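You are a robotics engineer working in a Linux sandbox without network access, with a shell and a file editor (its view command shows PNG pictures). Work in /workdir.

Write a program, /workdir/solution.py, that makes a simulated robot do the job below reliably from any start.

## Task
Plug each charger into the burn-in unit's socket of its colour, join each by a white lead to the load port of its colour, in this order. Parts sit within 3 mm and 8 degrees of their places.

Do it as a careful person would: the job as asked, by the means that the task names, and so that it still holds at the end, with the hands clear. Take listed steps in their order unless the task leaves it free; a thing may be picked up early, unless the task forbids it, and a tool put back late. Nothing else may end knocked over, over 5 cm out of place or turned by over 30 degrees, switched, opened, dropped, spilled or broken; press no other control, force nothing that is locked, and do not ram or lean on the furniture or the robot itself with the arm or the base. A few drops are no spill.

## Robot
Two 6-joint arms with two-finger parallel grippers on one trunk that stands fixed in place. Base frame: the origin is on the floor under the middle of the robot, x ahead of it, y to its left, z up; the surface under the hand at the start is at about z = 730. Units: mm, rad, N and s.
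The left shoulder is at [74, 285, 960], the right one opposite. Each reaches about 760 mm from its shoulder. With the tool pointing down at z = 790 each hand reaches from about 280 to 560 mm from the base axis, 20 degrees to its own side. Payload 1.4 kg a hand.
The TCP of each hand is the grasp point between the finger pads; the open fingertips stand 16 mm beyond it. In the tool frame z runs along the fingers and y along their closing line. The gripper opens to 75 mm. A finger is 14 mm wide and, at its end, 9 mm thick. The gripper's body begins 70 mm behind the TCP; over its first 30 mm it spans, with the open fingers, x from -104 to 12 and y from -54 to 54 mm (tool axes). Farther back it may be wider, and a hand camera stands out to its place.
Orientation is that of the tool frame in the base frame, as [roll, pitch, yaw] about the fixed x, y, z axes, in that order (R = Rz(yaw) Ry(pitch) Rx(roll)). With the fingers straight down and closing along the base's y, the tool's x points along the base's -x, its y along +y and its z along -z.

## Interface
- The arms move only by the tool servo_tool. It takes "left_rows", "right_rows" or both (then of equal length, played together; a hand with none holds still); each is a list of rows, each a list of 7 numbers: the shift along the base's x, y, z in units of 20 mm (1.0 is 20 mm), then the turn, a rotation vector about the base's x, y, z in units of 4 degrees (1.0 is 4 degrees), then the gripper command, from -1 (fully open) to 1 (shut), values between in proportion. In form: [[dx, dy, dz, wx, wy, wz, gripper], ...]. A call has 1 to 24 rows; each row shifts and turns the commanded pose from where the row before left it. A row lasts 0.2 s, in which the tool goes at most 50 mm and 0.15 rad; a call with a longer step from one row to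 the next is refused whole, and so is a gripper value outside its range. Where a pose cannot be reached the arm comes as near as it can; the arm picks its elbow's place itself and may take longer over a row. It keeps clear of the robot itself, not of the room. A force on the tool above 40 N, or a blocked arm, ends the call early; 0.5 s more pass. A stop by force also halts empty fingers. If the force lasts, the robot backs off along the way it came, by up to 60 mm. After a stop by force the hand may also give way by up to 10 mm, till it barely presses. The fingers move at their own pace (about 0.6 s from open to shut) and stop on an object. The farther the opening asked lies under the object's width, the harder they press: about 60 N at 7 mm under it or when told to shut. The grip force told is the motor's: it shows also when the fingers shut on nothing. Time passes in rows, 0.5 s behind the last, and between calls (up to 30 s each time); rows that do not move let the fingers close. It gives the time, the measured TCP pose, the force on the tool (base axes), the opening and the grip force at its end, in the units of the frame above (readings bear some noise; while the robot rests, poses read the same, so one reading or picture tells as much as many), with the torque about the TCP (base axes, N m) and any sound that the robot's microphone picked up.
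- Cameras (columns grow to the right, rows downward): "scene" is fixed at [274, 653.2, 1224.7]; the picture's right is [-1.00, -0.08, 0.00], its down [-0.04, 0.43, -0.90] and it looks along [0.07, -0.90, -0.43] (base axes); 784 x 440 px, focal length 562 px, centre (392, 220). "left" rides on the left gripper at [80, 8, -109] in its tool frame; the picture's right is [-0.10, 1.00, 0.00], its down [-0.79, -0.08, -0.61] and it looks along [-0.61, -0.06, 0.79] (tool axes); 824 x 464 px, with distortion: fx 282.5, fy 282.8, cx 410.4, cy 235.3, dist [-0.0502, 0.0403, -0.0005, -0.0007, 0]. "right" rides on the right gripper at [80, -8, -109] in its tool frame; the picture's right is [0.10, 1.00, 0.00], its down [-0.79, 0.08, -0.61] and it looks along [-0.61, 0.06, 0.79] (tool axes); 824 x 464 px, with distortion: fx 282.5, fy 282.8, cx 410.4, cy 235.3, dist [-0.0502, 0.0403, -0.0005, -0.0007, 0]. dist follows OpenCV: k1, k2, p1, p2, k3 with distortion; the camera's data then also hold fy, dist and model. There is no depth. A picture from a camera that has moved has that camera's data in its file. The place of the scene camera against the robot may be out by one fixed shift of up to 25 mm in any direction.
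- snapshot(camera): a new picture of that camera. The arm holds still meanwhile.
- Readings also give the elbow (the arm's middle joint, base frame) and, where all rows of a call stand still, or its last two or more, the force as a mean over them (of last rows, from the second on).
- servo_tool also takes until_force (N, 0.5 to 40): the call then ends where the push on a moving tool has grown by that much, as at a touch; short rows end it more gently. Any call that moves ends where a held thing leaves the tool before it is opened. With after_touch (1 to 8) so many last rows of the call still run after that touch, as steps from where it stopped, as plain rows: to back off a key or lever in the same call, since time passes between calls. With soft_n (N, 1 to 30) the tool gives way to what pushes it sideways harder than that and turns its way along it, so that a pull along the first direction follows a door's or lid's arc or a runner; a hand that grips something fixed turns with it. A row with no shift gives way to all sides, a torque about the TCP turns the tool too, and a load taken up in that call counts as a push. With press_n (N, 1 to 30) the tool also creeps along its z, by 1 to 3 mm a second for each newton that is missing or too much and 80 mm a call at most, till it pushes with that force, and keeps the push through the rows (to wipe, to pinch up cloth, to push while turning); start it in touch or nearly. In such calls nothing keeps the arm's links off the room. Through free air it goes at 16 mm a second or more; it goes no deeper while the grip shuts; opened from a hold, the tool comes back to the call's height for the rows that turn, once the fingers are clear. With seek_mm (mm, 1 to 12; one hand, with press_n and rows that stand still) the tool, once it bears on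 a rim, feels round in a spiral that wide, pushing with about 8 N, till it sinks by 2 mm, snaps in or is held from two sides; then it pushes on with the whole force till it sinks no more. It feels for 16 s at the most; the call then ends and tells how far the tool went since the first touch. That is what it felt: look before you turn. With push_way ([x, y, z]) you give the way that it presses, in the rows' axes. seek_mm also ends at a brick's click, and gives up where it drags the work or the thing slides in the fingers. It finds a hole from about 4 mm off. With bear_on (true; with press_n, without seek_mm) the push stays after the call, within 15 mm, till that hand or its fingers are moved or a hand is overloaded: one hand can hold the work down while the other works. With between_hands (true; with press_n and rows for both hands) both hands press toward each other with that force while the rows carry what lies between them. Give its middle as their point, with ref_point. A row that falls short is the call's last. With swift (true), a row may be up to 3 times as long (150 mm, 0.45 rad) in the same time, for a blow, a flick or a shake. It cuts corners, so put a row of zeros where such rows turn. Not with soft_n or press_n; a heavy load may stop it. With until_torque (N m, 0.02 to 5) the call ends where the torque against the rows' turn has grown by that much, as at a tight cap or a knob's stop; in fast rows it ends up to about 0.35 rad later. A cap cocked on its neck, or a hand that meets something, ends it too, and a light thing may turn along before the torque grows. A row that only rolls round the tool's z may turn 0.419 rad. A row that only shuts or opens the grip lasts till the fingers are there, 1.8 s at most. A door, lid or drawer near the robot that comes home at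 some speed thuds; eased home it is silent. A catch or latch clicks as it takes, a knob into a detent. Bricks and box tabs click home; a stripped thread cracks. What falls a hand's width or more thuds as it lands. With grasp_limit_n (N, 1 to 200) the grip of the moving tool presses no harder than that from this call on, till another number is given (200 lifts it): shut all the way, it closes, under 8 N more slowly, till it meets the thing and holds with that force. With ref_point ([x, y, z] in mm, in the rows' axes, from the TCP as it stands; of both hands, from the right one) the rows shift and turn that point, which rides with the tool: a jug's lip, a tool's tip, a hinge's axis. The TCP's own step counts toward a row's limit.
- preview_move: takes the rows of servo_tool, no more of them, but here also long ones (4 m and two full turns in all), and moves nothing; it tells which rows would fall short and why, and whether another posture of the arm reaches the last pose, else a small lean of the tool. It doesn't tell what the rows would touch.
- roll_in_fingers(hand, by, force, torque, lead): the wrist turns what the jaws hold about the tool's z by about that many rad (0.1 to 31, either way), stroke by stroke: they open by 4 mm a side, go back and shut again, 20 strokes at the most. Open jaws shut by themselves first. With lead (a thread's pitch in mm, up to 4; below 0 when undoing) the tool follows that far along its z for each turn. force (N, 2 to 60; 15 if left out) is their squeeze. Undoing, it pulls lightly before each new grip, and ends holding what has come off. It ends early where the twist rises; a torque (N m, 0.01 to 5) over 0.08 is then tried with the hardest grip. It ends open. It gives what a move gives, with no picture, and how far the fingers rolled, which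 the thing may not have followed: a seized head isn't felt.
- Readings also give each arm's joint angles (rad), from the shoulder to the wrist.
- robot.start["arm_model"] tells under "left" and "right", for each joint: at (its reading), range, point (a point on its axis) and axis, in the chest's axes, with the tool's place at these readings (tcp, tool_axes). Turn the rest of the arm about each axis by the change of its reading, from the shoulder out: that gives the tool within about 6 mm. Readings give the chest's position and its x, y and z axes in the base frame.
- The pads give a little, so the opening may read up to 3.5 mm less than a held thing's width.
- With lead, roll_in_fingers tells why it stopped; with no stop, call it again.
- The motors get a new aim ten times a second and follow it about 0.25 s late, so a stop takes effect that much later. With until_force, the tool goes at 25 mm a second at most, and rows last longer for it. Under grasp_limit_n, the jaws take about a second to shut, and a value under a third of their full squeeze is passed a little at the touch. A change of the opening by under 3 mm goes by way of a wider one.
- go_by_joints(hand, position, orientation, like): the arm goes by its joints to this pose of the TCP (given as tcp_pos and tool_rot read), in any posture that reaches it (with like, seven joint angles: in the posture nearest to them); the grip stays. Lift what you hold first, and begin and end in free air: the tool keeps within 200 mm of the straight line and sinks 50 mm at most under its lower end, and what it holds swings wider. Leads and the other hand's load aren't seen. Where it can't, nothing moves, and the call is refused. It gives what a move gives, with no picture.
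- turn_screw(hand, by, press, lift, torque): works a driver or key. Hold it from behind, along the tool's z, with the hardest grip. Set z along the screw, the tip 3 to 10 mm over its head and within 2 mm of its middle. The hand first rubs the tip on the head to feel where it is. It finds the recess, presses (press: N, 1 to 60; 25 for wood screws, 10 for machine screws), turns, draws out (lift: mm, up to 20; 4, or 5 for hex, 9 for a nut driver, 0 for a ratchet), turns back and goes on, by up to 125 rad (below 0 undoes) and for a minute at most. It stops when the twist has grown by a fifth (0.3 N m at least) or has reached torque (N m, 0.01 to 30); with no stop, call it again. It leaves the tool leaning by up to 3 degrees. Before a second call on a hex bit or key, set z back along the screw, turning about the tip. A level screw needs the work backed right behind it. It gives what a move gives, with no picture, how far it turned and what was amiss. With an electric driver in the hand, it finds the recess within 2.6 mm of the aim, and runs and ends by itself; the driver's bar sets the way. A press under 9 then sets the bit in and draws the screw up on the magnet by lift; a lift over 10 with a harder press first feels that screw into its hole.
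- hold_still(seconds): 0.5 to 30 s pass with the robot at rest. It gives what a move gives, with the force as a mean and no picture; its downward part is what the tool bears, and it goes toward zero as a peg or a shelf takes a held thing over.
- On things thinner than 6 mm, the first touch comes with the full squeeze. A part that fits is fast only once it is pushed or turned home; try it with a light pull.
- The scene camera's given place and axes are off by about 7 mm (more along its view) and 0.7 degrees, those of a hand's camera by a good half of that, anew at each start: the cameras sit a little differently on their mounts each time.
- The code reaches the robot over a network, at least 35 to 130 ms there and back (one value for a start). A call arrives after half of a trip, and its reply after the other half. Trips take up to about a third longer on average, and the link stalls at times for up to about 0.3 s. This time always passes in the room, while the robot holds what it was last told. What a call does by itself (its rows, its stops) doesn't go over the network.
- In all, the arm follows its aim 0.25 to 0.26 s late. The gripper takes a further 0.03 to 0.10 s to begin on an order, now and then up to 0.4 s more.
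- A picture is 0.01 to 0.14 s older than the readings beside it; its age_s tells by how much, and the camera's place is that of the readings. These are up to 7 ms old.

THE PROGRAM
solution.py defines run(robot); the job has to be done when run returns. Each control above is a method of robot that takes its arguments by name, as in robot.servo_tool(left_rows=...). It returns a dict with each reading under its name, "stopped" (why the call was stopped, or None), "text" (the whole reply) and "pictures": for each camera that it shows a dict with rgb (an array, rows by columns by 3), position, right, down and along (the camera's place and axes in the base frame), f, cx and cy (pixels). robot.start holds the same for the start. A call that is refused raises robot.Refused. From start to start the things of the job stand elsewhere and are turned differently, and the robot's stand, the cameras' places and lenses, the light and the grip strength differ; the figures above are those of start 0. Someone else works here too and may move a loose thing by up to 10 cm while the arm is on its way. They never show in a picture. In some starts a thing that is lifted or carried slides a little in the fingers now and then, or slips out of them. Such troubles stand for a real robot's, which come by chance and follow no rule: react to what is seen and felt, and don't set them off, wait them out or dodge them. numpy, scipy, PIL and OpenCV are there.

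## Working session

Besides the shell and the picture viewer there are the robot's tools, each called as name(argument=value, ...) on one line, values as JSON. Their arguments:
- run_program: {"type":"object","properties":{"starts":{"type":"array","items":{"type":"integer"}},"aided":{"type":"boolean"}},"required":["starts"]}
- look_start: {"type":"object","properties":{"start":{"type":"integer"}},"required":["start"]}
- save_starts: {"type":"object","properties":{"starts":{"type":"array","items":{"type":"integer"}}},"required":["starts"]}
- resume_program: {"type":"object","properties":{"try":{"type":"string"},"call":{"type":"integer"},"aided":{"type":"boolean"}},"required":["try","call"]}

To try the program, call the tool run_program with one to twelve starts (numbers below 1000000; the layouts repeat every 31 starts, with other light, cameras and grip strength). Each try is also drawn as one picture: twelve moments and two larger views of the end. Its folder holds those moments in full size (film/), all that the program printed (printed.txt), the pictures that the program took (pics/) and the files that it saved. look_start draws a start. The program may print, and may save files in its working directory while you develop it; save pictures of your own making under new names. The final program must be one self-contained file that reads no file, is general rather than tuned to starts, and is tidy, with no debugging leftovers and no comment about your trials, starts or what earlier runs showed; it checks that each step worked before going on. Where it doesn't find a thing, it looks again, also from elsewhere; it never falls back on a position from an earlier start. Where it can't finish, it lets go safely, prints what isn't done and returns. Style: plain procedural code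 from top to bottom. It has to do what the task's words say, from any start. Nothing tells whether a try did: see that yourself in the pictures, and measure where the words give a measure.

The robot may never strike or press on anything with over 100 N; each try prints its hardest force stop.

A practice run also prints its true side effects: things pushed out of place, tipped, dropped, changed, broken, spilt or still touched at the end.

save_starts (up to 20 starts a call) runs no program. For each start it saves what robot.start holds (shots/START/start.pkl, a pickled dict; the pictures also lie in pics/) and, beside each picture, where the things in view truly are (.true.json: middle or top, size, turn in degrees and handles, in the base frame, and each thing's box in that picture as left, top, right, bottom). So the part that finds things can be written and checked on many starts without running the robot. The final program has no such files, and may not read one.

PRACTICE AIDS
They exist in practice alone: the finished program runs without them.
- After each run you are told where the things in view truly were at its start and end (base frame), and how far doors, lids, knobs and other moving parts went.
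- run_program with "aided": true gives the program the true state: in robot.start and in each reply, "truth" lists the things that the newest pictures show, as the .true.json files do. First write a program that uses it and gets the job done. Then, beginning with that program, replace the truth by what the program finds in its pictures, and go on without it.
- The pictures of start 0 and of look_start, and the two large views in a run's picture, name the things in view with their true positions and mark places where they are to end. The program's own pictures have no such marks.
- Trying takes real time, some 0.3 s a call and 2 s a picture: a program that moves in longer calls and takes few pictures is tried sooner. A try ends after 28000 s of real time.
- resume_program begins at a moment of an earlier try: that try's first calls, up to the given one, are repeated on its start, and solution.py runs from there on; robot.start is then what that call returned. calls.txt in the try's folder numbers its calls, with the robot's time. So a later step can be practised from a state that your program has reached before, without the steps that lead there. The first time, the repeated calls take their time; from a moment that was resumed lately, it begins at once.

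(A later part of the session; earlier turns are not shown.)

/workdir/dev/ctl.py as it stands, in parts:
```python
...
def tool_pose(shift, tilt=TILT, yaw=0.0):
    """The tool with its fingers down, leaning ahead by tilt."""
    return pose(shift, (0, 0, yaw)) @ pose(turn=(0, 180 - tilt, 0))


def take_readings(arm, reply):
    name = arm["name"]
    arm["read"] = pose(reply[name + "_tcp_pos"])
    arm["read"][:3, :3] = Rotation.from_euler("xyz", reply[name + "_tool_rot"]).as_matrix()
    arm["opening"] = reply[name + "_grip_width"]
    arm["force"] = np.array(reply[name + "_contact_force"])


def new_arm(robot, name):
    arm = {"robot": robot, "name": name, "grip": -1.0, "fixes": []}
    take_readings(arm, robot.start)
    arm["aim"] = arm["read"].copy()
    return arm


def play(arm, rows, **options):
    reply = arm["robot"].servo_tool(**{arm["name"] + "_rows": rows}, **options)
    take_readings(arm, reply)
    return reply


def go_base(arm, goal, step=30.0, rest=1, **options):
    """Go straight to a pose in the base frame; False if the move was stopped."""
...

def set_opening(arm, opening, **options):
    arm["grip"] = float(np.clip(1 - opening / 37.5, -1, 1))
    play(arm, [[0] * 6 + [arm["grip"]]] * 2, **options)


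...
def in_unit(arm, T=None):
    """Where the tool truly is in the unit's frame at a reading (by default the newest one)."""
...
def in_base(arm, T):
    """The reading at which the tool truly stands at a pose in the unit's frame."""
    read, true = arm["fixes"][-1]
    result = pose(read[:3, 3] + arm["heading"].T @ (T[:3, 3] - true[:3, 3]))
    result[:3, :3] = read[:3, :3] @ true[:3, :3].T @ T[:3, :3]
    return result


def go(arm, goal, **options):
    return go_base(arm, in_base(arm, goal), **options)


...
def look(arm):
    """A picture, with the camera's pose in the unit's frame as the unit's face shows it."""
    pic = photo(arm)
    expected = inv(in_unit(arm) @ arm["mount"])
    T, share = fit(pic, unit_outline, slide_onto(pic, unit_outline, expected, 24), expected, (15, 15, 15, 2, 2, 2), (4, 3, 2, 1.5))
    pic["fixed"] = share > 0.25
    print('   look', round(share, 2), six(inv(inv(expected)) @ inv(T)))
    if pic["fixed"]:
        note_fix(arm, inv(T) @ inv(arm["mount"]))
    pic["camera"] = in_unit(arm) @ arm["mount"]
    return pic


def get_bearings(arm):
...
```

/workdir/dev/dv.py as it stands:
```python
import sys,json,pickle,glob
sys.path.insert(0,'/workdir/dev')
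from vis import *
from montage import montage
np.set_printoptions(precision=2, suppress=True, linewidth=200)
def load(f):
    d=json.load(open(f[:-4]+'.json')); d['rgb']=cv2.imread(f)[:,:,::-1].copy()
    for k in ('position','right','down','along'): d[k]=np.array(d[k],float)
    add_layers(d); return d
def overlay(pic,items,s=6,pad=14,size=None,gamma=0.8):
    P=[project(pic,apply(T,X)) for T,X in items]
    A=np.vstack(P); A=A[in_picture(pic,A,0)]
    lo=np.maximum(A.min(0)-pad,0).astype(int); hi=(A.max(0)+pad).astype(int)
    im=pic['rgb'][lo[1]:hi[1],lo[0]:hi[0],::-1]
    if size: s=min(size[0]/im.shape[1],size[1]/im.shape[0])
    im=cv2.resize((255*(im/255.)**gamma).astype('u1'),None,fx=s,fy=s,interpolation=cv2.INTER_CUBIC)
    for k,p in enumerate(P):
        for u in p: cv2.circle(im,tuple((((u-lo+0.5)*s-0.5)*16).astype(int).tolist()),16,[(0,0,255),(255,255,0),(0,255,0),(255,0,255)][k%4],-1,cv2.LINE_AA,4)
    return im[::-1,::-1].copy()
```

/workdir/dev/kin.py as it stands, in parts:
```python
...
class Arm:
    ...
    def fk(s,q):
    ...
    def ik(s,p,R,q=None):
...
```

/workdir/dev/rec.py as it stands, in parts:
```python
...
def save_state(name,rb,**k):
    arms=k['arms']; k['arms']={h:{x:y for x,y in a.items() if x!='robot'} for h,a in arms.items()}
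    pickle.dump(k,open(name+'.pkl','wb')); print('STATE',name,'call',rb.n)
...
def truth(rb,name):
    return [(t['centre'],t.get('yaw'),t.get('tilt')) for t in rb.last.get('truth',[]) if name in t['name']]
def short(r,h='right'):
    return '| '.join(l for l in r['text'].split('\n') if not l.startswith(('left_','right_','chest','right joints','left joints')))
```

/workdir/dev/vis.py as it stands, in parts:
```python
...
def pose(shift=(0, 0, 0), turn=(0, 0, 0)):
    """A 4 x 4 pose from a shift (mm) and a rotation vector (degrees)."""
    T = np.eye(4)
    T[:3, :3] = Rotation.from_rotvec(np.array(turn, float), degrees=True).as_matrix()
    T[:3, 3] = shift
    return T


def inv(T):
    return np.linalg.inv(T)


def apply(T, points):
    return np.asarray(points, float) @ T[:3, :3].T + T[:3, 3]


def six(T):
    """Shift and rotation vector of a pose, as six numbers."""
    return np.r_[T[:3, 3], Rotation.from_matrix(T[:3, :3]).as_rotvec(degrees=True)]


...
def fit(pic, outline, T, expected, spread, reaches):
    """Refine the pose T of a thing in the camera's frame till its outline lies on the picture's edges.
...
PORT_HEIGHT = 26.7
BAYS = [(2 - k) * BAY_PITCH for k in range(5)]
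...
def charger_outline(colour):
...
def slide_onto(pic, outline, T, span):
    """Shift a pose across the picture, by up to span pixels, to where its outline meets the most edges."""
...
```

View /workdir/start0/pics/000_scene.png

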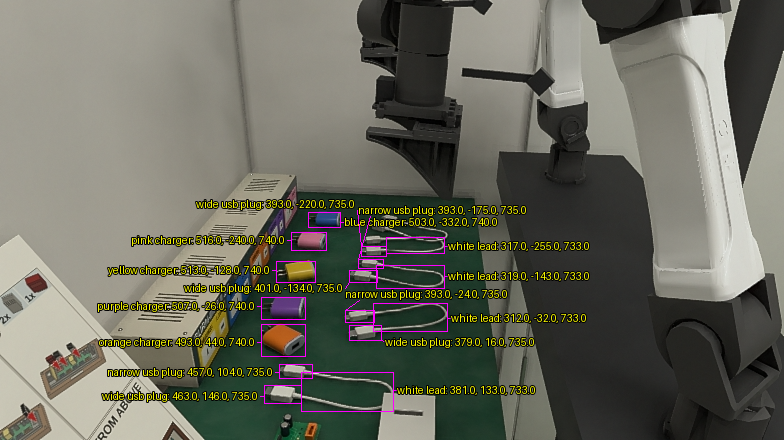

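```bash
cd /workdir; cat dev/montage.py; python3 - <<'E'
import cv2,numpy as np
fs=['runs/006_start1/pics/003_right.png','runs/006_start1/pics/022_right.png','runs/006_start1/pics/027_right.png','runs/006_start1/pics/032_right.png']
ims=[cv2.imread(f)[::-1,::-1] for f in fs]
cv2.imwrite('dev/m.png',np.vstack([np.hstack(ims[:2]),np.hstack(ims[2:])]))
E
cat runs/006_start1/calls.txt | cut -c1-200; sed -n '/^def work/,$p' runs/006_start1/solution.py
```

```text
import sys, cv2, numpy as np
def montage(files, cols, out, scale=1.0, labels=None):
    ims=[cv2.imread(f) if isinstance(f,str) else f for f in files]
    ims=[cv2.resize(i,None,fx=scale,fy=scale,interpolation=cv2.INTER_AREA if scale<1 else cv2.INTER_CUBIC) for i in ims]
    h=max(i.shape[0] for i in ims); w=max(i.shape[1] for i in ims)
    rows=(len(ims)+cols-1)//cols
    M=np.zeros((rows*h,cols*w,3),np.uint8)
    for k,i in enumerate(ims):
        r,c=divmod(k,cols); M[r*h:r*h+i.shape[0],c*w:c*w+i.shape[1]]=i
        if labels: cv2.putText(M,str(labels[k]),(c*w+4,r*h+16),cv2.FONT_HERSHEY_SIMPLEX,0.5,(0,255,255),1)
    cv2.imwrite(out,M)
if __name__=='__main__':
    out=sys.argv[1]; cols=int(sys.argv[2]); scale=float(sys.argv[3]); fs=sys.argv[4:]
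    montage(fs,cols,out,scale,[ '/'.join(f.split('/')[-3:]) for f in fs])
1 1.2 s servo_tool
2 4.2 s servo_tool
3 4.3 s snapshot
4 9.0 s servo_tool
5 9.1 s snapshot
6 11.1 s servo_tool
7 11.2 s snapshot
8 12.6 s servo_tool
9 12.7 s snapshot
10 14.5 s servo_tool
11 14.5 s snapshot
12 15.8 s servo_tool
13 15.9 s snapshot
14 18.0 s servo_tool
15 18.1 s snapshot
16 20.0 s servo_tool
17 20.0 s snapshot
18 21.5 s servo_tool
19 21.6 s snapshot
20 23.1 s servo_tool
21 23.2 s snapshot
22 28.0 s servo_tool
23 28.1 s snapshot
24 29.4 s servo_tool
25 29.4 s snapshot
26 31.1 s servo_tool
27 32.6 s servo_tool
28 32.7 s snapshot
29 36.0 s servo_tool
30 36.1 s snapshot
def work(rb):
    arms={h:new_arm(rb,h) for h in ('left','right')}
    L,R=arms['left'],arms['right']
    go_base(L,tool_pose((300,330,970),0))
    pic=get_bearings(R)
    org=inv(R['fixes'][-1][1]@inv(R['read']))
    t=[t for t in rb.start['truth'] if 'pink' in t['name']][0]
    P=pose(t['centre'],(0,0,t['yaw']+90))@pose((14,0,0)); P=inv(org)@P; P=pose((P[0,3],P[1,3],10),(0,0,six(P)[5]))
    o=charger_outline('pink'); G=tool_pose((-26,0,10))
    R['grip']=1-54/37.5
    for up in (50,18,0):
        go(R,pose((0,0,up))@P@G,rest=2,step=30 if up==50 else 10)
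        pic=look(R); E=inv(pic['camera'])@P
        T,q=fit(pic,o,slide_onto(pic,o,E,40 if up==50 else 8),E,(20,20,.5,.5,.5,10),(4,3,2,1.5))
        P=pic['camera']@T; print('part',q,six(P),'tool off',six(inv(P@G)@in_unit(R)))
    set_opening(R,0); print(R['opening'],short(rb.last))
    held=inv(in_unit(R))@P
    def see():
        nonlocal held
        pic=look(R); E=inv(R['mount'])@held
        T,q=fit(pic,o,slide_onto(pic,o,E,6),E,(3,3,3,3,3,3),(3,2,1.5))
        held=R['mount']@T; print('held',q,six(G@held),'in unit',six(pic['camera']@T),truth(rb,'pink'),'F',R['force'])
    see()
    go(R,pose((0,0,40))@P@G); see()
    S=pose((0,BAYS[4],PORT_HEIGHT))
    go(R,pose((-35,0,25))@S@inv(held),rest=2); see()
    for k in range(3):
        go(R,pose((-21,0,0))@S@inv(held),rest=3,step=10); see()
    save_state('s1',rb,arms=arms,held=held)
    r=play(R,[[0]*6+[1]]*3,press_n=15,seek_mm=4,push_way=list(R['heading'][0])); print(short(r)); see()
    print(six(inv(R['aim'])@R['read']))
    r=play(R,[[0]*6+[1]]*3); print(short(r)); print(six(inv(R['aim'])@R['read']),R['force'])
    rb.snapshot(camera='scene')
    set_opening(R,54); print(six(inv(R['aim'])@R['read']),R['force']); R['aim']=R['read'].copy()
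    go(R,pose((-20,0,30))@in_unit(R),step=10); look(R); print(truth(rb,'pink'))
    pic=get_bearings(L)
```

View /workdir/dev/m.png

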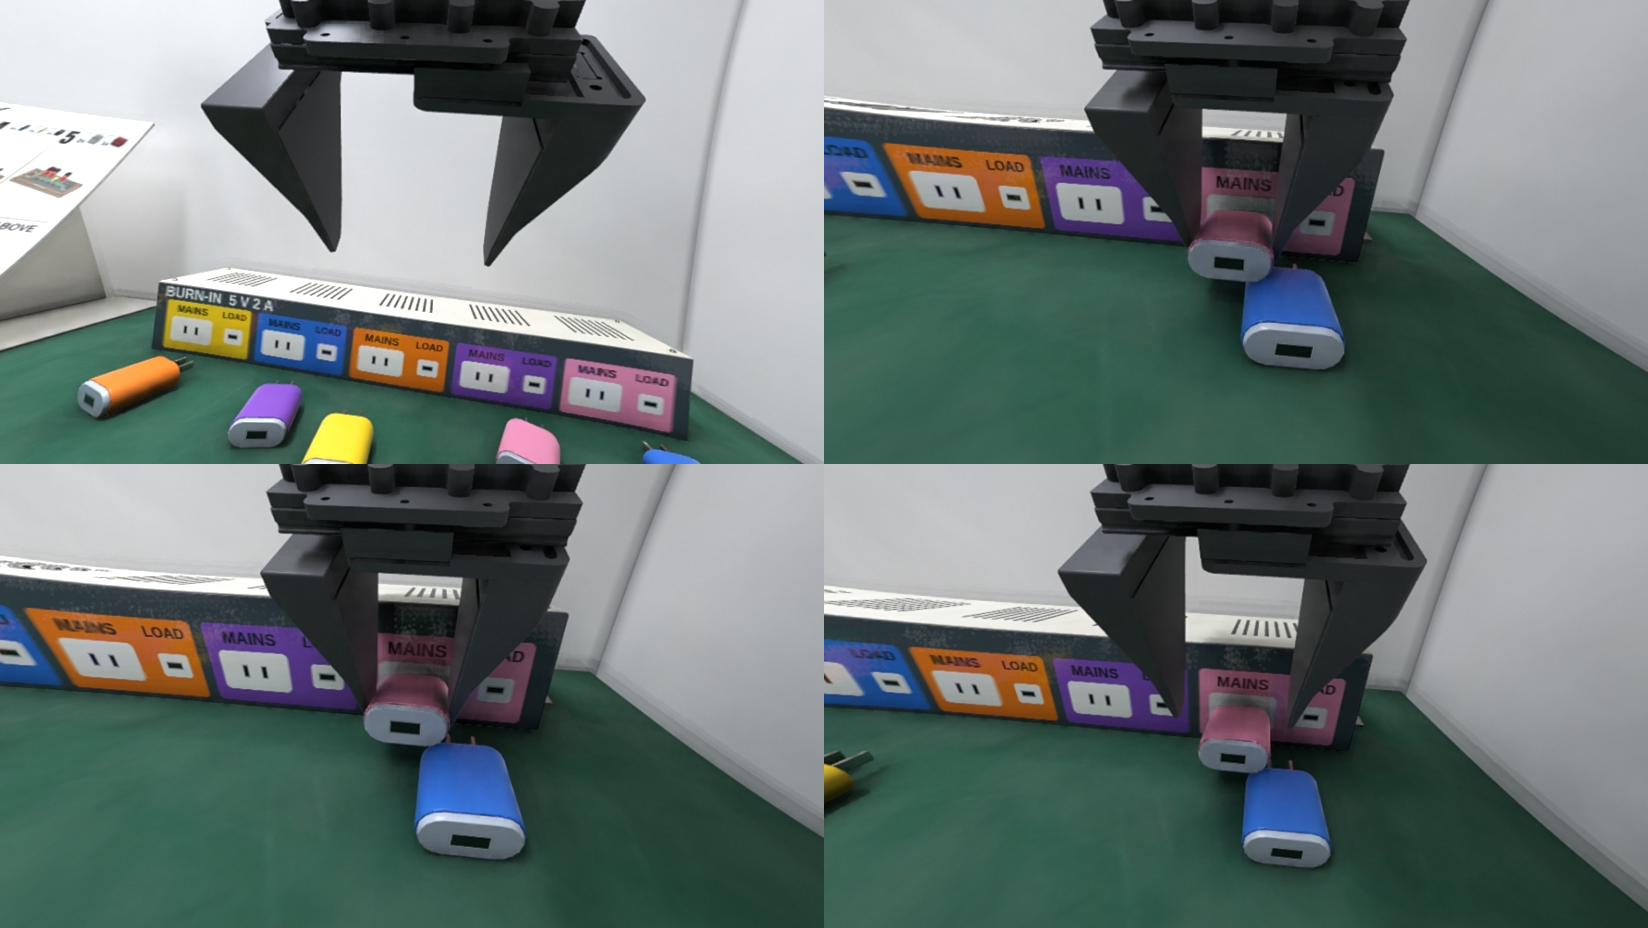

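```bash
cd /workdir; cat > dev/t2.py <<'E'
import sys; sys.path.insert(0,'dev')
from dv import *
from kin import Arm
st,log=pickle.load(open('runs/006_start1/log.pkl','rb'))
A=Arm(st['arm_model']['right'])
data=pickle.load(open('runs/007_start1/data.pkl','rb'))
idx=[0,1,3,4,5,6]
E=[];Tq=[]
for aim,read,q,F,M in data:
    q=np.array(q)[idx]
    p,R,J,_=A.fk(q)
    # command relative to the reading
    qc,e=A.ik(p+aim[:3,3]-read[:3,3],aim[:3,:3]@read[:3,:3].T@R,q)
    tau=-(J[:3].T@np.array(F)/1000+J[3:].T@np.array(M))
    E.append(np.degrees(qc-q));Tq.append(tau)
    print(np.degrees(qc-q),tau,np.degrees(q))
print(J)
E
python3 dev/t2.py
```

```text
[-0.   -0.04  0.08 -0.09 -0.02 -0.06] [ 0.99 -4.71 -6.   -3.22 -0.5   0.01] [-9.91 40.11 97.   26.53 85.77 -7.39]
[ 0.1  -0.03  0.21 -1.28 -0.    0.13] [ 1.3  -3.93 -6.1  -3.67 -0.6  -0.01] [-9.91 41.08 95.28 28.3  85.89 -7.39]
[ 0.11  0.02  0.08 -1.42 -0.08 -0.07] [ 1.46 -3.83 -6.07 -3.68 -0.56  0.01] [-9.8  41.88 93.79 29.22 85.89 -7.22]
[ 0.22  0.18 -0.09 -2.23 -0.04  0.06] [ 1.5  -2.99 -5.93 -3.94 -0.63  0.03] [-9.8  42.69 92.19 30.83 85.89 -7.22]
[ 0.18  0.27  0.07 -3.54 -0.29  0.06] [ 1.8  -2.45 -5.72 -3.99 -0.7   0.  ] [-9.68 43.49 90.41 32.77 86.17 -6.99]
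[ 0.25  0.45 -0.22 -4.24 -0.28  0.04] [ 1.78 -1.5  -5.65 -4.35 -0.69  0.05] [-9.63 44.29 88.92 34.38 86.17 -6.99]
[ 0.25  0.64 -0.44 -5.05 -0.48  0.11] [ 1.87 -1.1  -5.58 -4.53 -0.7   0.06] [-9.51 45.09 87.2  36.21 86.4  -6.99]
[-0.06 -0.38  0.33  0.73 -0.21 -0.42] [ 1.11 -2.25 -2.28 -1.13 -0.44 -0.02] [-9.8  40.51 96.77 25.73 86.   -6.99]
[-0.05 -0.83 -0.05 -0.45 -0.54 -0.3 ] [ 1.28 -5.73 -6.17 -3.01 -0.59 -0.01] [-9.8  40.51 96.6  25.73 86.   -6.99]
[ 0.06 -1.14 -0.09 -2.29 -0.84 -0.18] [ 1.08 -6.39 -7.28 -3.69 -0.53 -0.01] [-9.8  40.51 96.09 26.18 85.89 -6.88]
[ 0.06 -1.43 -0.21 -4.09 -1.   -0.04] [ 1.8  -6.14 -7.2  -3.72 -0.77  0.05] [-9.68 40.51 95.68 26.59 85.89 -6.82]
[ 0.11 -1.73 -0.62 -5.42 -1.35 -0.01] [ 2.05 -6.49 -8.26 -4.46 -0.92  0.08] [-9.68 40.51 95.63 26.59 85.89 -6.59]
[ 0.21 -1.92 -0.69 -7.36 -1.58  0.24] [ 1.8  -7.13 -9.21 -5.03 -0.87  0.06] [-9.68 40.51 95.11 27.1  85.77 -6.59]
[ 0.27 -2.18 -0.25 -9.97 -1.85  0.25] [  2.15  -7.39 -10.78  -6.27  -1.05   0.07] [-9.68 40.62 94.08 28.19 85.77 -6.42]
[ 0.04  0.38  0.55  0.14  0.   -0.82] [ 0.87  2.02 -0.77 -1.46 -0.28 -0.02] [-10.03  39.82  96.49  26.3   85.71  -6.7 ]
[ 0.31  0.35  0.48  0.42 -0.3  -0.19] [ 2.31  2.29 -0.58 -1.44 -0.69  0.  ] [-9.63 39.59 97.   25.73 86.29 -6.59]
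[ 0.43  0.42  0.39  0.64 -1.22 -0.02] [ 3.    1.61 -0.99 -1.47 -0.95  0.  ] [-9.   39.42 97.29 25.38 87.38 -6.07]
[-0.08  0.66 -0.05  0.65  0.73 -0.84] [ 0.21 -0.62 -3.92 -3.03 -0.15 -0.04] [-10.49  39.71  96.72  26.01  84.91  -7.22]
[-0.18  0.62  0.07  0.37  1.37 -0.76] [-0.12 -0.89 -4.1  -3.08 -0.12  0.01] [-11.    39.88  96.37  26.41  84.11  -8.02]
[0.19 0.32 0.6  0.08 0.65 0.31] [ 1.62  1.44 -1.11 -1.56 -0.6   0.1 ] [-10.08  39.71  96.6   26.3   85.08  -7.68]
[ 0.13 -0.13  0.39  0.88  0.5   0.14] [ 1.43 -2.25 -4.02 -2.57 -0.6   0.05] [-10.08  39.71  96.37  26.41  85.2   -7.62]
[ 0.13 -0.59  0.19  1.54  0.5   0.14] [ 1.2  -4.26 -4.72 -2.37 -0.56  0.01] [-10.08  39.59  96.37  26.53  85.31  -7.62]
[ 0.12  0.82  0.83 -0.72  0.41  0.13] [ 1.64  2.92 -1.35 -2.29 -0.47  0.01] [-10.03  39.88  96.49  26.3   85.43  -7.51]
[ 0.09  1.    0.96 -1.32  0.36  0.11] [ 1.58  4.42 -0.67 -2.28 -0.49  0.04] [-10.03  40.39  96.6   25.9   85.43  -7.51]
[ 0.13 -0.05  0.58  0.34  0.37  0.03] [ 1.03 -0.7  -3.4  -2.6  -0.41  0.06] [-10.03  40.11  96.49  26.13  85.43  -7.51]
[[  67.76 -174.46 -373.34 -238.59  -26.72    1.11]
 [ 426.45   30.84   65.99   42.17 -164.05   43.91]
 [  -0.   -411.72 -241.66  -29.73   -7.21    1.6 ]
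 [   0.      0.17    0.17    0.17   -0.94    0.31]
 [   0.      0.98    0.98    0.98    0.17    0.03]
 [   1.      0.      0.      0.     -0.3    -0.95]]
```

```bash
cd /workdir; cat > dev/exp.py <<'E'

def work(rb):
    arms={h:new_arm(rb,h) for h in ('left','right')}
    L,R=arms['left'],arms['right']
    f=open('out.txt','w')
    go_base(L,tool_pose((300,330,970),0))
    A=tool_pose((490,-200,860)); go_base(R,A,rest=4)
    t0=time.time()
    def rep(tag):
        print(tag,'err',R['read'][:3,3]-A[:3,3],six(R['read']@inv(A))[3:],'F',R['force'],'t',rb.last['time_s'],round(time.time()-t0,1),file=f)
    cur=np.zeros(6)
    def path(points):
        nonlocal cur
        rows=[]
        for p in points:
            p=np.r_[p,np.zeros(6-len(p))]; d=p-cur; cur=p
            rows.append([*(d[:3]/20),*(d[3:]/4),-1])
        play(R,rows)
    rep('start')
    for k in range(3): path([(0,0,0)]*3); rep('hold')
    for ax in range(3):
        for v in (1,2,3,4,4,3,2,1,0,-1,-2,0):
            p=np.zeros(3); p[ax]=v; path([p]*2); rep('step %d %d'%(ax,v))
    rng=np.random.default_rng(0)
    for k in range(5):
        p=rng.normal(size=3)*8; path([p,p]); path([(0,0,0)]*4); rep('plain')
    for k in range(5):
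        p=rng.normal(size=3)*8; path([p,p])
        d=np.array([1,1,0.6,0,0,0.4])
        pts=[]
        for j in range(10): pts+= [d*(-1)**j*6*(1-j/10)]*2
        path(pts+[(0,0,0)]*3); rep('dither')
    for k in range(5):
        p=rng.normal(size=3)*8; path([p,p])
        path([(-10,5,0)]*3+[(-8,0,0),(-6,0,0),(-4,0,0),(-2,0,0),(0,0,0),(0,0,0),(0,0,0)]); rep('peck')
    f.close()
E
cat dev/vis.py dev/ctl.py dev/rec.py dev/exp.py > solution.py
```

```text
(no output)
```

run_program(starts=[1,6], aided=true)

```text
start 1: the program ran to its end; ended at 104 s after 71 calls; force stops 0; side effects: none; picture: runs/008_start1/film.png
truly, at the start (base frame, mm): yellow charger middle [433.0, -155.0, 740.0], turned -87.0 degrees; blue charger middle [458.0, -397.0, 740.0], turned -89.0 degrees; orange charger middle [464.0, 29.0, 740.0], turned -109.0 degrees; purple charger middle [455.0, -90.0, 740.0], turned -78.0 degrees; pink charger middle [459.0, -292.0, 740.0], turned -114.0 degrees; white lead middle [278.0, 44.0, 733.0]; wide usb plug middle [342.0, 96.0, 735.0], turned -66.0 degrees; narrow usb plug middle [358.0, 57.0, 735.0], turned -66.0 degrees; white lead middle [290.0, -66.0, 733.0]; wide usb plug middle [372.0, -74.0, 735.0], turned -111.0 degrees; narrow usb plug middle [355.0, -113.0, 735.0], turned -111.0 degrees; white lead middle [238.0, -194.0, 733.0]; wide usb plug middle [315.0, -165.0, 735.0], turned -85.0 degrees; narrow usb plug middle [317.0, -207.0, 735.0], turned -85.0 degrees; white lead middle [276.0, -251.0, 733.0]; wide usb plug middle [358.0, -248.0, 735.0], turned -103.0 degrees
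truly, at the end (base frame, mm): yellow charger middle [433.0, -155.0, 740.0], turned -87.0 degrees; blue charger middle [458.0, -397.0, 740.0], turned -89.0 degrees; orange charger middle [464.0, 29.0, 740.0], turned -109.0 degrees; purple charger middle [455.0, -90.0, 740.0], turned -78.0 degrees; pink charger middle [459.0, -292.0, 740.0], turned -114.0 degrees; white lead middle [278.0, 44.0, 733.0]; wide usb plug middle [342.0, 96.0, 735.0], turned -66.0 degrees; narrow usb plug middle [358.0, 57.0, 735.0], turned -66.0 degrees; white lead middle [290.0, -66.0, 733.0]; wide usb plug middle [372.0, -74.0, 735.0], turned -111.0 degrees; narrow usb plug middle [355.0, -113.0, 735.0], turned -111.0 degrees; white lead middle [238.0, -194.0, 733.0]; wide usb plug middle [315.0, -165.0, 735.0], turned -85.0 degrees; narrow usb plug middle [317.0, -207.0, 735.0], turned -85.0 degrees; white lead middle [276.0, -251.0, 733.0]; wide usb plug middle [358.0, -248.0, 735.0], turned -103.0 degrees

start 6: the program ran to its end; ended at 107 s after 71 calls; force stops 0; side effects: none; picture: runs/008_start6/film.png
truly, at the start (base frame, mm): yellow charger middle [502.0, -122.0, 740.0], turned -74.0 degrees; blue charger middle [500.0, -338.0, 740.0], turned -110.0 degrees; orange charger middle [489.0, 42.0, 740.0], turned -68.0 degrees; purple charger middle [500.0, -46.0, 740.0], turned -71.0 degrees; pink charger middle [517.0, -244.0, 740.0], turned -90.0 degrees; white lead middle [363.0, 111.0, 733.0]; wide usb plug middle [438.0, 144.0, 735.0], turned -82.0 degrees; narrow usb plug middle [443.0, 102.0, 735.0], turned -82.0 degrees; white lead middle [327.0, -19.0, 733.0]; wide usb plug middle [405.0, 8.0, 735.0], turned -86.0 degrees; narrow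 usb plug middle [407.0, -34.0, 735.0], turned -86.0 degrees; white lead middle [316.0, -128.0, 733.0]; wide usb plug middle [398.0, -123.0, 735.0], turned -102.0 degrees; narrow usb plug middle [388.0, -164.0, 735.0], turned -102.0 degrees; white lead middle [338.0, -255.0, 733.0]; wide usb plug middle [416.0, -229.0, 735.0], turned -87.0 degrees
truly, at the end (base frame, mm): yellow charger middle [502.0, -122.0, 740.0], turned -74.0 degrees; blue charger middle [500.0, -338.0, 740.0], turned -110.0 degrees; orange charger middle [489.0, 42.0, 740.0], turned -68.0 degrees; purple charger middle [500.0, -46.0, 740.0], turned -71.0 degrees; pink charger middle [517.0, -244.0, 740.0], turned -90.0 degrees; white lead middle [363.0, 111.0, 733.0]; wide usb plug middle [438.0, 144.0, 735.0], turned -82.0 degrees; narrow usb plug middle [443.0, 102.0, 735.0], turned -82.0 degrees; white lead middle [327.0, -19.0, 733.0]; wide usb plug middle [405.0, 8.0, 735.0], turned -86.0 degrees; narrow usb plug middle [407.0, -34.0, 735.0], turned -86.0 degrees; white lead middle [316.0, -128.0, 733.0]; wide usb plug middle [398.0, -123.0, 735.0], turned -102.0 degrees; narrow usb plug middle [388.0, -164.0, 735.0], turned -102.0 degrees; white lead middle [338.0, -255.0, 733.0]; wide usb plug middle [416.0, -229.0, 735.0], turned -87.0 degrees
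```

```bash
cd /workdir; cat runs/008_start1/out.txt | cut -c1-120; tail -16 runs/008_start6/out.txt
```

```text
start err [-2.9 -0.8  0.2] [0.18 0.44 0.88] F [0.3 0.  0.6] t 4.4 0.0
hold err [-2.9 -0.8  0.2] [0.18 0.44 0.88] F [0.  0.  0.2] t 5.6 1.3
hold err [-3.  -0.8  0.1] [0.18 0.44 0.88] F [ 0.6 -1.   0.6] t 6.8 3.9
hold err [-3.  -0.8  0. ] [0.18 0.44 0.88] F [ 0.2 -0.7  0.2] t 8.0 5.8
step 0 1 err [-2.2 -1.1 -0.1] [0.18 0.44 0.82] F [-2.3 -0.9  0.3] t 9.0 7.5
step 0 2 err [ 0.  -0.3  0.5] [0.18 0.21 0.82] F [-2.5 -1.3  0.2] t 9.9 9.3
step 0 3 err [ 0.2  0.  -0.4] [0.18 0.21 0.88] F [-3.2 -0.1  0.4] t 10.9 10.9
step 0 4 err [ 2.3  0.9 -1. ] [0.18 0.21 0.88] F [-2.4 -0.4  0.3] t 11.9 13.4
step 0 4 err [ 2.4  0.9 -1. ] [0.18 0.21 0.88] F [-2.2 -0.1  0. ] t 12.9 14.9
step 0 3 err [ 2.4  1.  -1. ] [0.18 0.21 0.88] F [-0.3 -1.2  1.6] t 13.9 16.3
step 0 2 err [ 2.   0.8 -1.1] [0.18 0.21 0.88] F [ 1.2  0.8 -0.5] t 14.9 17.8
step 0 1 err [ 1.5  0.6 -1.6] [0.18 0.32 0.88] F [ 2.  -0.5 -0.4] t 15.8 19.2
step 0 0 err [-1.   0.6 -3.4] [0.08 0.61 0.82] F [ 1.8 -0.5 -0.5] t 16.8 20.8
step 0 -1 err [-3.2  0.2 -3.8] [0.07 0.72 0.82] F [ 3.7  0.1 -1.2] t 17.8 22.8
step 0 -2 err [-3.1  0.2 -3.3] [0.07 0.72 0.82] F [2.9 0.3 0.1] t 18.8 24.2
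step 0 0 err [-3.2  0.2 -3. ] [0.07 0.72 0.82] F [ 3.5  0.3 -0.3] t 19.8 25.6
step 1 1 err [-2.7  0.5 -2.7] [0.08 0.61 0.82] F [-0.9  0.  -0.5] t 20.8 27.1
step 1 2 err [-2.   2.1 -2.4] [0.18 0.49 0.88] F [-1.  -0.4 -0.3] t 21.7 28.7
step 1 3 err [-0.9  3.5 -1.1] [0.18 0.21 0.82] F [-1.5 -0.9 -0.1] t 22.7 30.0
step 1 4 err [-1.1  4.2 -1. ] [0.18 0.21 0.82] F [-1.  -0.6  0.6] t 23.7 32.2
step 1 4 err [-1.1  4.3 -1. ] [0.18 0.21 0.82] F [-0.5 -0.7 -0.5] t 24.7 33.8
step 1 3 err [-1.1  3.5 -1.1] [0.18 0.21 0.82] F [ 0.7  0.2 -0.1] t 25.7 35.5
step 1 2 err [-1.1  2.8 -1.3] [0.18 0.26 0.71] F [ 0.8  0.1 -0.4] t 26.7 37.3
step 1 1 err [-1.1  1.1 -1.5] [0.18 0.32 0.48] F [2.7 0.2 0.8] t 27.6 39.0
step 1 0 err [-1.1  0.4 -1.5] [0.18 0.32 0.42] F [ 1.3  0.6 -0.6] t 28.6 40.4
step 1 -1 err [-1.1  0.3 -1.5] [0.18 0.32 0.42] F [ 1.   0.6 -0.9] t 29.6 42.7
step 1 -2 err [-1.8 -1.3 -2. ] [0.18 0.38 0.31] F [ 2.9  1.2 -1.6] t 30.6 44.2
step 1 0 err [-2.1  0.5 -2.1] [0.18 0.38 0.48] F [ 0.  -0.4 -0.4] t 31.6 45.8
step 2 1 err [-1.4  0.4 -1.5] [0.18 0.32 0.37] F [-0.3 -1.  -0.4] t 32.5 47.3
step 2 2 err [-0.7  0.4 -0.5] [0.18 0.21 0.42] F [ 0.  -0.3 -1.9] t 33.5 48.9
step 2 3 err [0.  0.2 0.4] [ 0.28 -0.02  0.37] F [ 0.6 -0.2 -0.9] t 34.5 50.3
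step 2 4 err [1.1 0.3 1.1] [ 0.28 -0.08  0.37] F [ 0.  -1.1 -1.7] t 35.5 52.5
step 2 4 err [1.2 0.3 1.2] [ 0.28 -0.08  0.37] F [-0.3  0.7 -0.5] t 36.5 54.0
step 2 3 err [1.5 0.8 1.4] [ 0.28 -0.19  0.37] F [ 0.4  0.5 -0.9] t 37.5 55.6
step 2 2 err [1.5 0.7 1.5] [ 0.28 -0.19  0.37] F [ 0.3  0.1 -0.3] t 38.4 57.0
step 2 1 err [0.8 1.3 1.2] [ 0.28 -0.08  0.42] F [ 1.4 -0.3 -0.5] t 39.4 58.7
step 2 0 err [0.6 0.5 0.6] [ 0.28 -0.02  0.37] F [ 1.3 -0.4  0.2] t 40.4 60.5
step 2 -1 err [-0.5  0.8 -0.4] [0.18 0.09 0.42] F [ 0.8 -0.2  1.4] t 41.4 63.4
step 2 -2 err [-1.7  0.4 -1.9] [0.18 0.26 0.37] F [ 0.6 -0.2  0.7] t 42.4 65.1
step 2 0 err [-1.6  0.8 -1.6] [0.18 0.21 0.42] F [ 0.   0.3 -0.7] t 43.3 66.8
plain err [-2.4 -0.3 -1.3] [0.08 0.49 0.37] F [ 1.  -0.6  0.7] t 45.7 70.5
plain err [-1.4 -1.3 -1. ] [0.18 0.38 0.19] F [ 1.6  0.4 -0.2] t 48.0 74.4
plain err [-0.1  0.  -3.3] [0.08 0.44 0.37] F [ 3.   1.2 -0.5] t 50.4 77.8
plain err [1.2 0.9 1.2] [ 0.38 -0.54  0.43] F [-2.3 -1.2  0.3] t 52.8 82.4
plain err [1.5 2.2 0. ] [ 0.38 -0.48  0.54] F [-2.3 -0.2 -1.3] t 55.1 86.4
dither err [-1.5 -1.1 -2.5] [ 0.03  0.32 -0.07] F [ 0.3 -0.2 -0.2] t 61.3 95.8
dither err [ 1.2 -1.4  0. ] [ 0.08  0.09 -0.16] F [-0.2  0.1 -0.4] t 67.5 107.2
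dither err [ 0.1 -0.1 -1. ] [ 0.18  0.21 -0.16] F [-0.5 -0.2 -0.1] t 73.6 119.2
dither err [-1.4 -1.  -2.8] [-0.03  0.38  0.01] F [-0.9  0.1 -1.7] t 79.8 129.5
dither err [ 0.6  0.8 -2.4] [0.08 0.03 0.14] F [-0.3  0.2 -1.2] t 85.9 140.9
peck err [1.1 0.1 1.4] [ 0.32 -0.6  -0.19] F [-1.9 -0.6 -0.2] t 89.5 146.0
peck err [-0.2 -0.4  0.5] [ 0.28 -0.2  -0.22] F [-2.5  0.  -1.1] t 93.1 149.5
peck err [0.4 0.7 0.9] [ 0.28 -0.31 -0.16] F [-1.9  0.   0.2] t 96.6 152.8
peck err [-1.9  1.2 -0.1] [0.28 0.09 0.07] F [-2.2 -0.7  0.8] t 100.2 156.2
peck err [0.1 1.3 1.4] [ 0.33 -0.31 -0.02] F [-2.  -0.3  0.5] t 103.8 160.0
step 2 0 err [-1.9  0.2 -0.2] [-0.28  0.2   0.33] F [-1.5 -0.4 -0.6] t 45.2 65.9
plain err [-1.2  0.6  1.1] [-0.18  0.21  0.39] F [1.4 1.  0.1] t 47.6 69.2
plain err [-1.7 -1.   0.5] [-0.28  0.32  0.22] F [1.6 0.1 0.4] t 50.1 73.3
plain err [-1.5  0.7 -1.9] [-0.28  0.49  0.33] F [ 2.3  0.7 -0.1] t 52.5 76.9
plain err [-0.8  0.1  0.9] [-0.08 -0.2   0.27] F [-2.2 -0.7 -0.1] t 54.9 81.3
plain err [0.2 1.4 1.7] [ 0.02 -0.6   0.33] F [-2.2 -0.5 -0.7] t 57.3 84.9
dither err [-1.3  0.2 -0.8] [ 0.03  0.09 -0.07] F [0.6 0.9 0.1] t 63.5 94.1
dither err [-0.4  0.1 -0.5] [-0.18  0.09 -0.01] F [ 1.2 -0.2 -0.4] t 69.8 105.2
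dither err [1.  0.8 2. ] [-0.03 -0.08 -0.11] F [-1.2 -0.5  0.6] t 76.0 118.0
dither err [-1.8 -0.3  1.1] [ 0.02  0.09 -0.08] F [-1.1 -0.3 -0.6] t 82.3 129.4
dither err [-2.7 -0.9 -1.8] [-0.28  0.44 -0.18] F [ 2.6 -0.4  0. ] t 88.5 140.2
peck err [1.3 1.2 2.7] [ 0.18 -0.71 -0.27] F [-2.4 -2.  -0.1] t 92.2 145.2
peck err [-1.5  0.8  1.6] [ 0.08 -0.31 -0.27] F [-1.9 -0.8 -1.1] t 95.8 148.4
peck err [-1.7  0.4  1. ] [ 0.08 -0.08 -0.45] F [-1.5  0.1 -0.4] t 99.4 152.7
peck err [-1.5  0.7  0.4] [ 0.08 -0.2  -0.16] F [-1.8 -0.6  0.6] t 103.0 155.1
peck err [-0.9  0.6  1.6] [-0.02 -0.14 -0.33] F [-2.8 -0.1 -0.3] t 106.8 158.3
```

```bash
cd /workdir; python3 - <<'E'
import pickle,numpy as np
st=pickle.load(open('shots/1/start.pkl','rb'))
np.set_printoptions(precision=3,suppress=True)
for k,v in st['arm_model']['right'].items(): print(k,v)
print([k for k in st])
E
cat >> dev/ctl.py <<'E'


STIFFNESS = np.array([200, 200, 200, 200, 20, 20, 20]) * 1000.0


def chain(arm, angles):
    """The tool's pose at these joint angles, and each joint's axis with a point on it."""
    model = arm["robot"].start["arm_model"][arm["name"]]
    T, axes, points = np.eye(4), [], []
    for angle, at, point, axis in zip(angles, model["at"], model["point"], model["axis"]):
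        axes.append(T[:3, :3] @ axis), points.append(apply(T, point))
        T = T @ pose(point, np.degrees(angle - at) * np.array(axis)) @ pose(-np.array(point))
    tool = pose(model["tcp"])
    tool[:3, :3] = np.transpose(model["tool_axes"])
    return T @ tool, np.array(axes), np.array(points)


def wound_up(arm, force, tip):
    """How far the command must lead the tool, in tool axes, for its soft joints to push with a force at a tip."""
    tool, axes, points = chain(arm, arm["angles"])
    torques = np.cross(axes, apply(tool, tip) - points) @ force
    torques[2] = 0
    return inv(tool) @ chain(arm, arm["angles"] + torques / STIFFNESS)[0]
E
python3 - <<'E'
import re
s=open('/workdir/dev/ctl.py').read()
s=s.replace('''    arm["force"] = np.array(reply[name + "_contact_force"])
''','''    arm["force"] = np.array(reply[name + "_contact_force"])
    arm["angles"] = np.array(reply[name + "_joint angles"])
''')
s=s.replace('''def set_opening(''','''def follow(arm, goals, **options):
    """Go through poses in the base frame, one a row."""
    rows = []
    for goal in goals:
        rows.append([*(goal[:3, 3] - arm["aim"][:3, 3]) / 20, *six(goal @ inv(arm["aim"]))[3:] / 4, arm["grip"]])
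        arm["aim"] = goal
    reply = play(arm, rows, **options)
    if reply["stopped"]:
        arm["aim"] = arm["read"].copy()
    return not reply["stopped"]


def set_opening(''')
s=s.replace("""    print('   look', round(share, 2), six(inv(inv(expected)) @ inv(T)))
""","""    pic["note"] = (round(share, 2), six(expected @ inv(T)))
""")
open('/workdir/dev/ctl.py','w').write(s)
E
cat > dev/exp.py <<'E'

def work(rb):
    arms={h:new_arm(rb,h) for h in ('left','right')}
    L,R=arms['left'],arms['right']
    f=open('out.txt','w')
    def P_(*a): print(*a,file=f,flush=True)
    go_base(L,tool_pose((300,330,970),0))
    pic=get_bearings(R)
    org=inv(R['fixes'][-1][1]@inv(R['read']))
    t=[t for t in rb.start['truth'] if 'yellow' in t['name']][0]
    P=pose(t['centre'],(0,0,t['yaw']+90))@pose((14,0,0)); P=inv(org)@P; P=pose((P[0,3],P[1,3],10),(0,0,six(P)[5]))
    o=charger_outline('yellow'); G=tool_pose((-26,0,10))
    R['grip']=1-54/37.5
    for up in (50,18,0):
        go(R,pose((0,0,up))@P@G,rest=2,step=30 if up==50 else 10)
        pic=look(R); E=inv(pic['camera'])@P
        T,q=fit(pic,o,slide_onto(pic,o,E,40 if up==50 else 8),E,(20,20,.5,.5,.5,10),(4,3,2,1.5))
        P=pic['camera']@T; P_('part',q,six(P),'tool off',six(inv(P@G)@in_unit(R)))
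    set_opening(R,0); P_(R['opening'],short(rb.last))
    held=inv(in_unit(R))@P
    S=pose((0,BAYS[2],PORT_HEIGHT)); TIP=pose((16,0,0))
    def see(tag=''):
        nonlocal held
        pre=six(inv(S)@in_unit(R)@held@TIP)
        pic=look(R); E=inv(R['mount'])@held
        T,q=fit(pic,o,slide_onto(pic,o,E,6),E,(3,3,3,3,3,3),(3,2,1.5))
        held=R['mount']@T; e=six(inv(S)@pic['camera']@T@TIP)
        P_(tag,'q %.2f %.2f'%(q,pic['note'][0]),'held',six(G@held),'pre',pre[:3],'TIP',e,truth(rb,'yellow'),'F',R['force'],rb.last['time_s'])
        return e
    see()
    go(R,pose((0,0,40))@P@G); see()
    go(R,pose((-25,0,0))@S@inv(held),rest=2); see()
    go(R,pose((-20,0,0))@S@inv(held),rest=2); e=see()
    save_state('s1',rb,arms=arms,held=held)
    ahead=R['heading'][0]
    def cmd(x,y=0,z=0,F=0,w=(0,0,0)):
        return in_base(R,S@pose((x,y,z),w)@inv(held@TIP))@wound_up(R,F*ahead,(held@TIP)[:3,3])
    follow(R,[cmd(x) for x in (-3,-2,-1,0)]+[cmd(0,F=1),cmd(0,F=2),cmd(0,F=2)]); e=see('touch')
    for k in range(4):
        if e[0]>1.5: break
        r=2+k*0.7
        follow(R,[cmd(0,r*(j/22)*np.cos(j*.9),r*(j/22)*np.sin(j*.9),2) for j in range(22)]+[cmd(0,F=2)]*2); e=see('spiral')
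    if e[0]>1.5:
        F=2
        for k in range(14):
            x=e[0]
            follow(R,[cmd(x,F=F)]*1+[cmd(x,F=F+1),cmd(x,F=F+2),cmd(x,F=F+2)]); F+=2; e=see('push %d'%F); P_('     ',short(rb.last))
            if e[0]>15.5 and F>=10 and e[0]-x<0.2: break
            if e[0]-x>2: F=max(2,F-2)
        follow(R,[cmd(e[0],F=F*(1-j/4)) for j in range(1,5)]+[cmd(e[0])]); e=see('relax')
        x=e[0]
        for F in (-2,-4,-6):
            follow(R,[cmd(x,F=F)]*3); see('pull %d'%F)
        follow(R,[cmd(x)]*3); see('relax')
    set_opening(R,54); see('open')
    go(R,pose((-20,0,30))@in_unit(R),step=10); look(R); P_(truth(rb,'yellow'))
    save_state('s2',rb,arms=arms,held=held)
E
cat dev/vis.py dev/ctl.py dev/rec.py dev/exp.py > solution.py
```

```text
at [-0.1789, 0.06912, 0.0, 1.76296, 1.30498, 1.56399, -0.18867]
range [[-2.58309, 3.01942], [-1.53589, 2.05949], [0.0, 0.0], [0.03491, 3.05433], [-1.53589, 1.53589], [0.03491, 3.10669], [-2.05949, 2.05949]]
point [[60.0, -300.0, -40.9], [79.7, -303.5, 0.0], [79.7, -303.5, 0.0], [97.6, -306.8, 263.4], [345.8, -351.6, 258.0], [385.0, -358.8, 184.2], [346.3, -351.5, 148.7]]
axis [[0.0, 0.0, 1.0], [0.1779, 0.984, 0.0], [0.0, 0.0, 0.0], [0.1779, 0.984, 0.0], [0.1779, 0.984, 0.0], [-0.984, 0.1779, -0.0046], [0.0057, 0.0059, -1.0]]
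slides [False, False, False, False, False, False, False]
tcp [303.1, -351.2, 17.5]
tool_axes [[-0.9999, -0.0097, -0.0058], [-0.0098, 0.9999, 0.0059], [0.0057, 0.0059, -1.0]]
['stopped', 'text', 'time_s', 'left_tcp_pos', 'left_tool_rot', 'left_contact_force', 'left_ft_torque', 'left_grip_width', 'left_grip_force', 'left_joint angles', 'left_elbow', 'right_tcp_pos', 'right_tool_rot', 'right_contact_force', 'right_ft_torque', 'right_grip_width', 'right_grip_force', 'right_joint angles', 'right_elbow', 'chest position', 'chest axes', 'pictures', 'arm_model']
```

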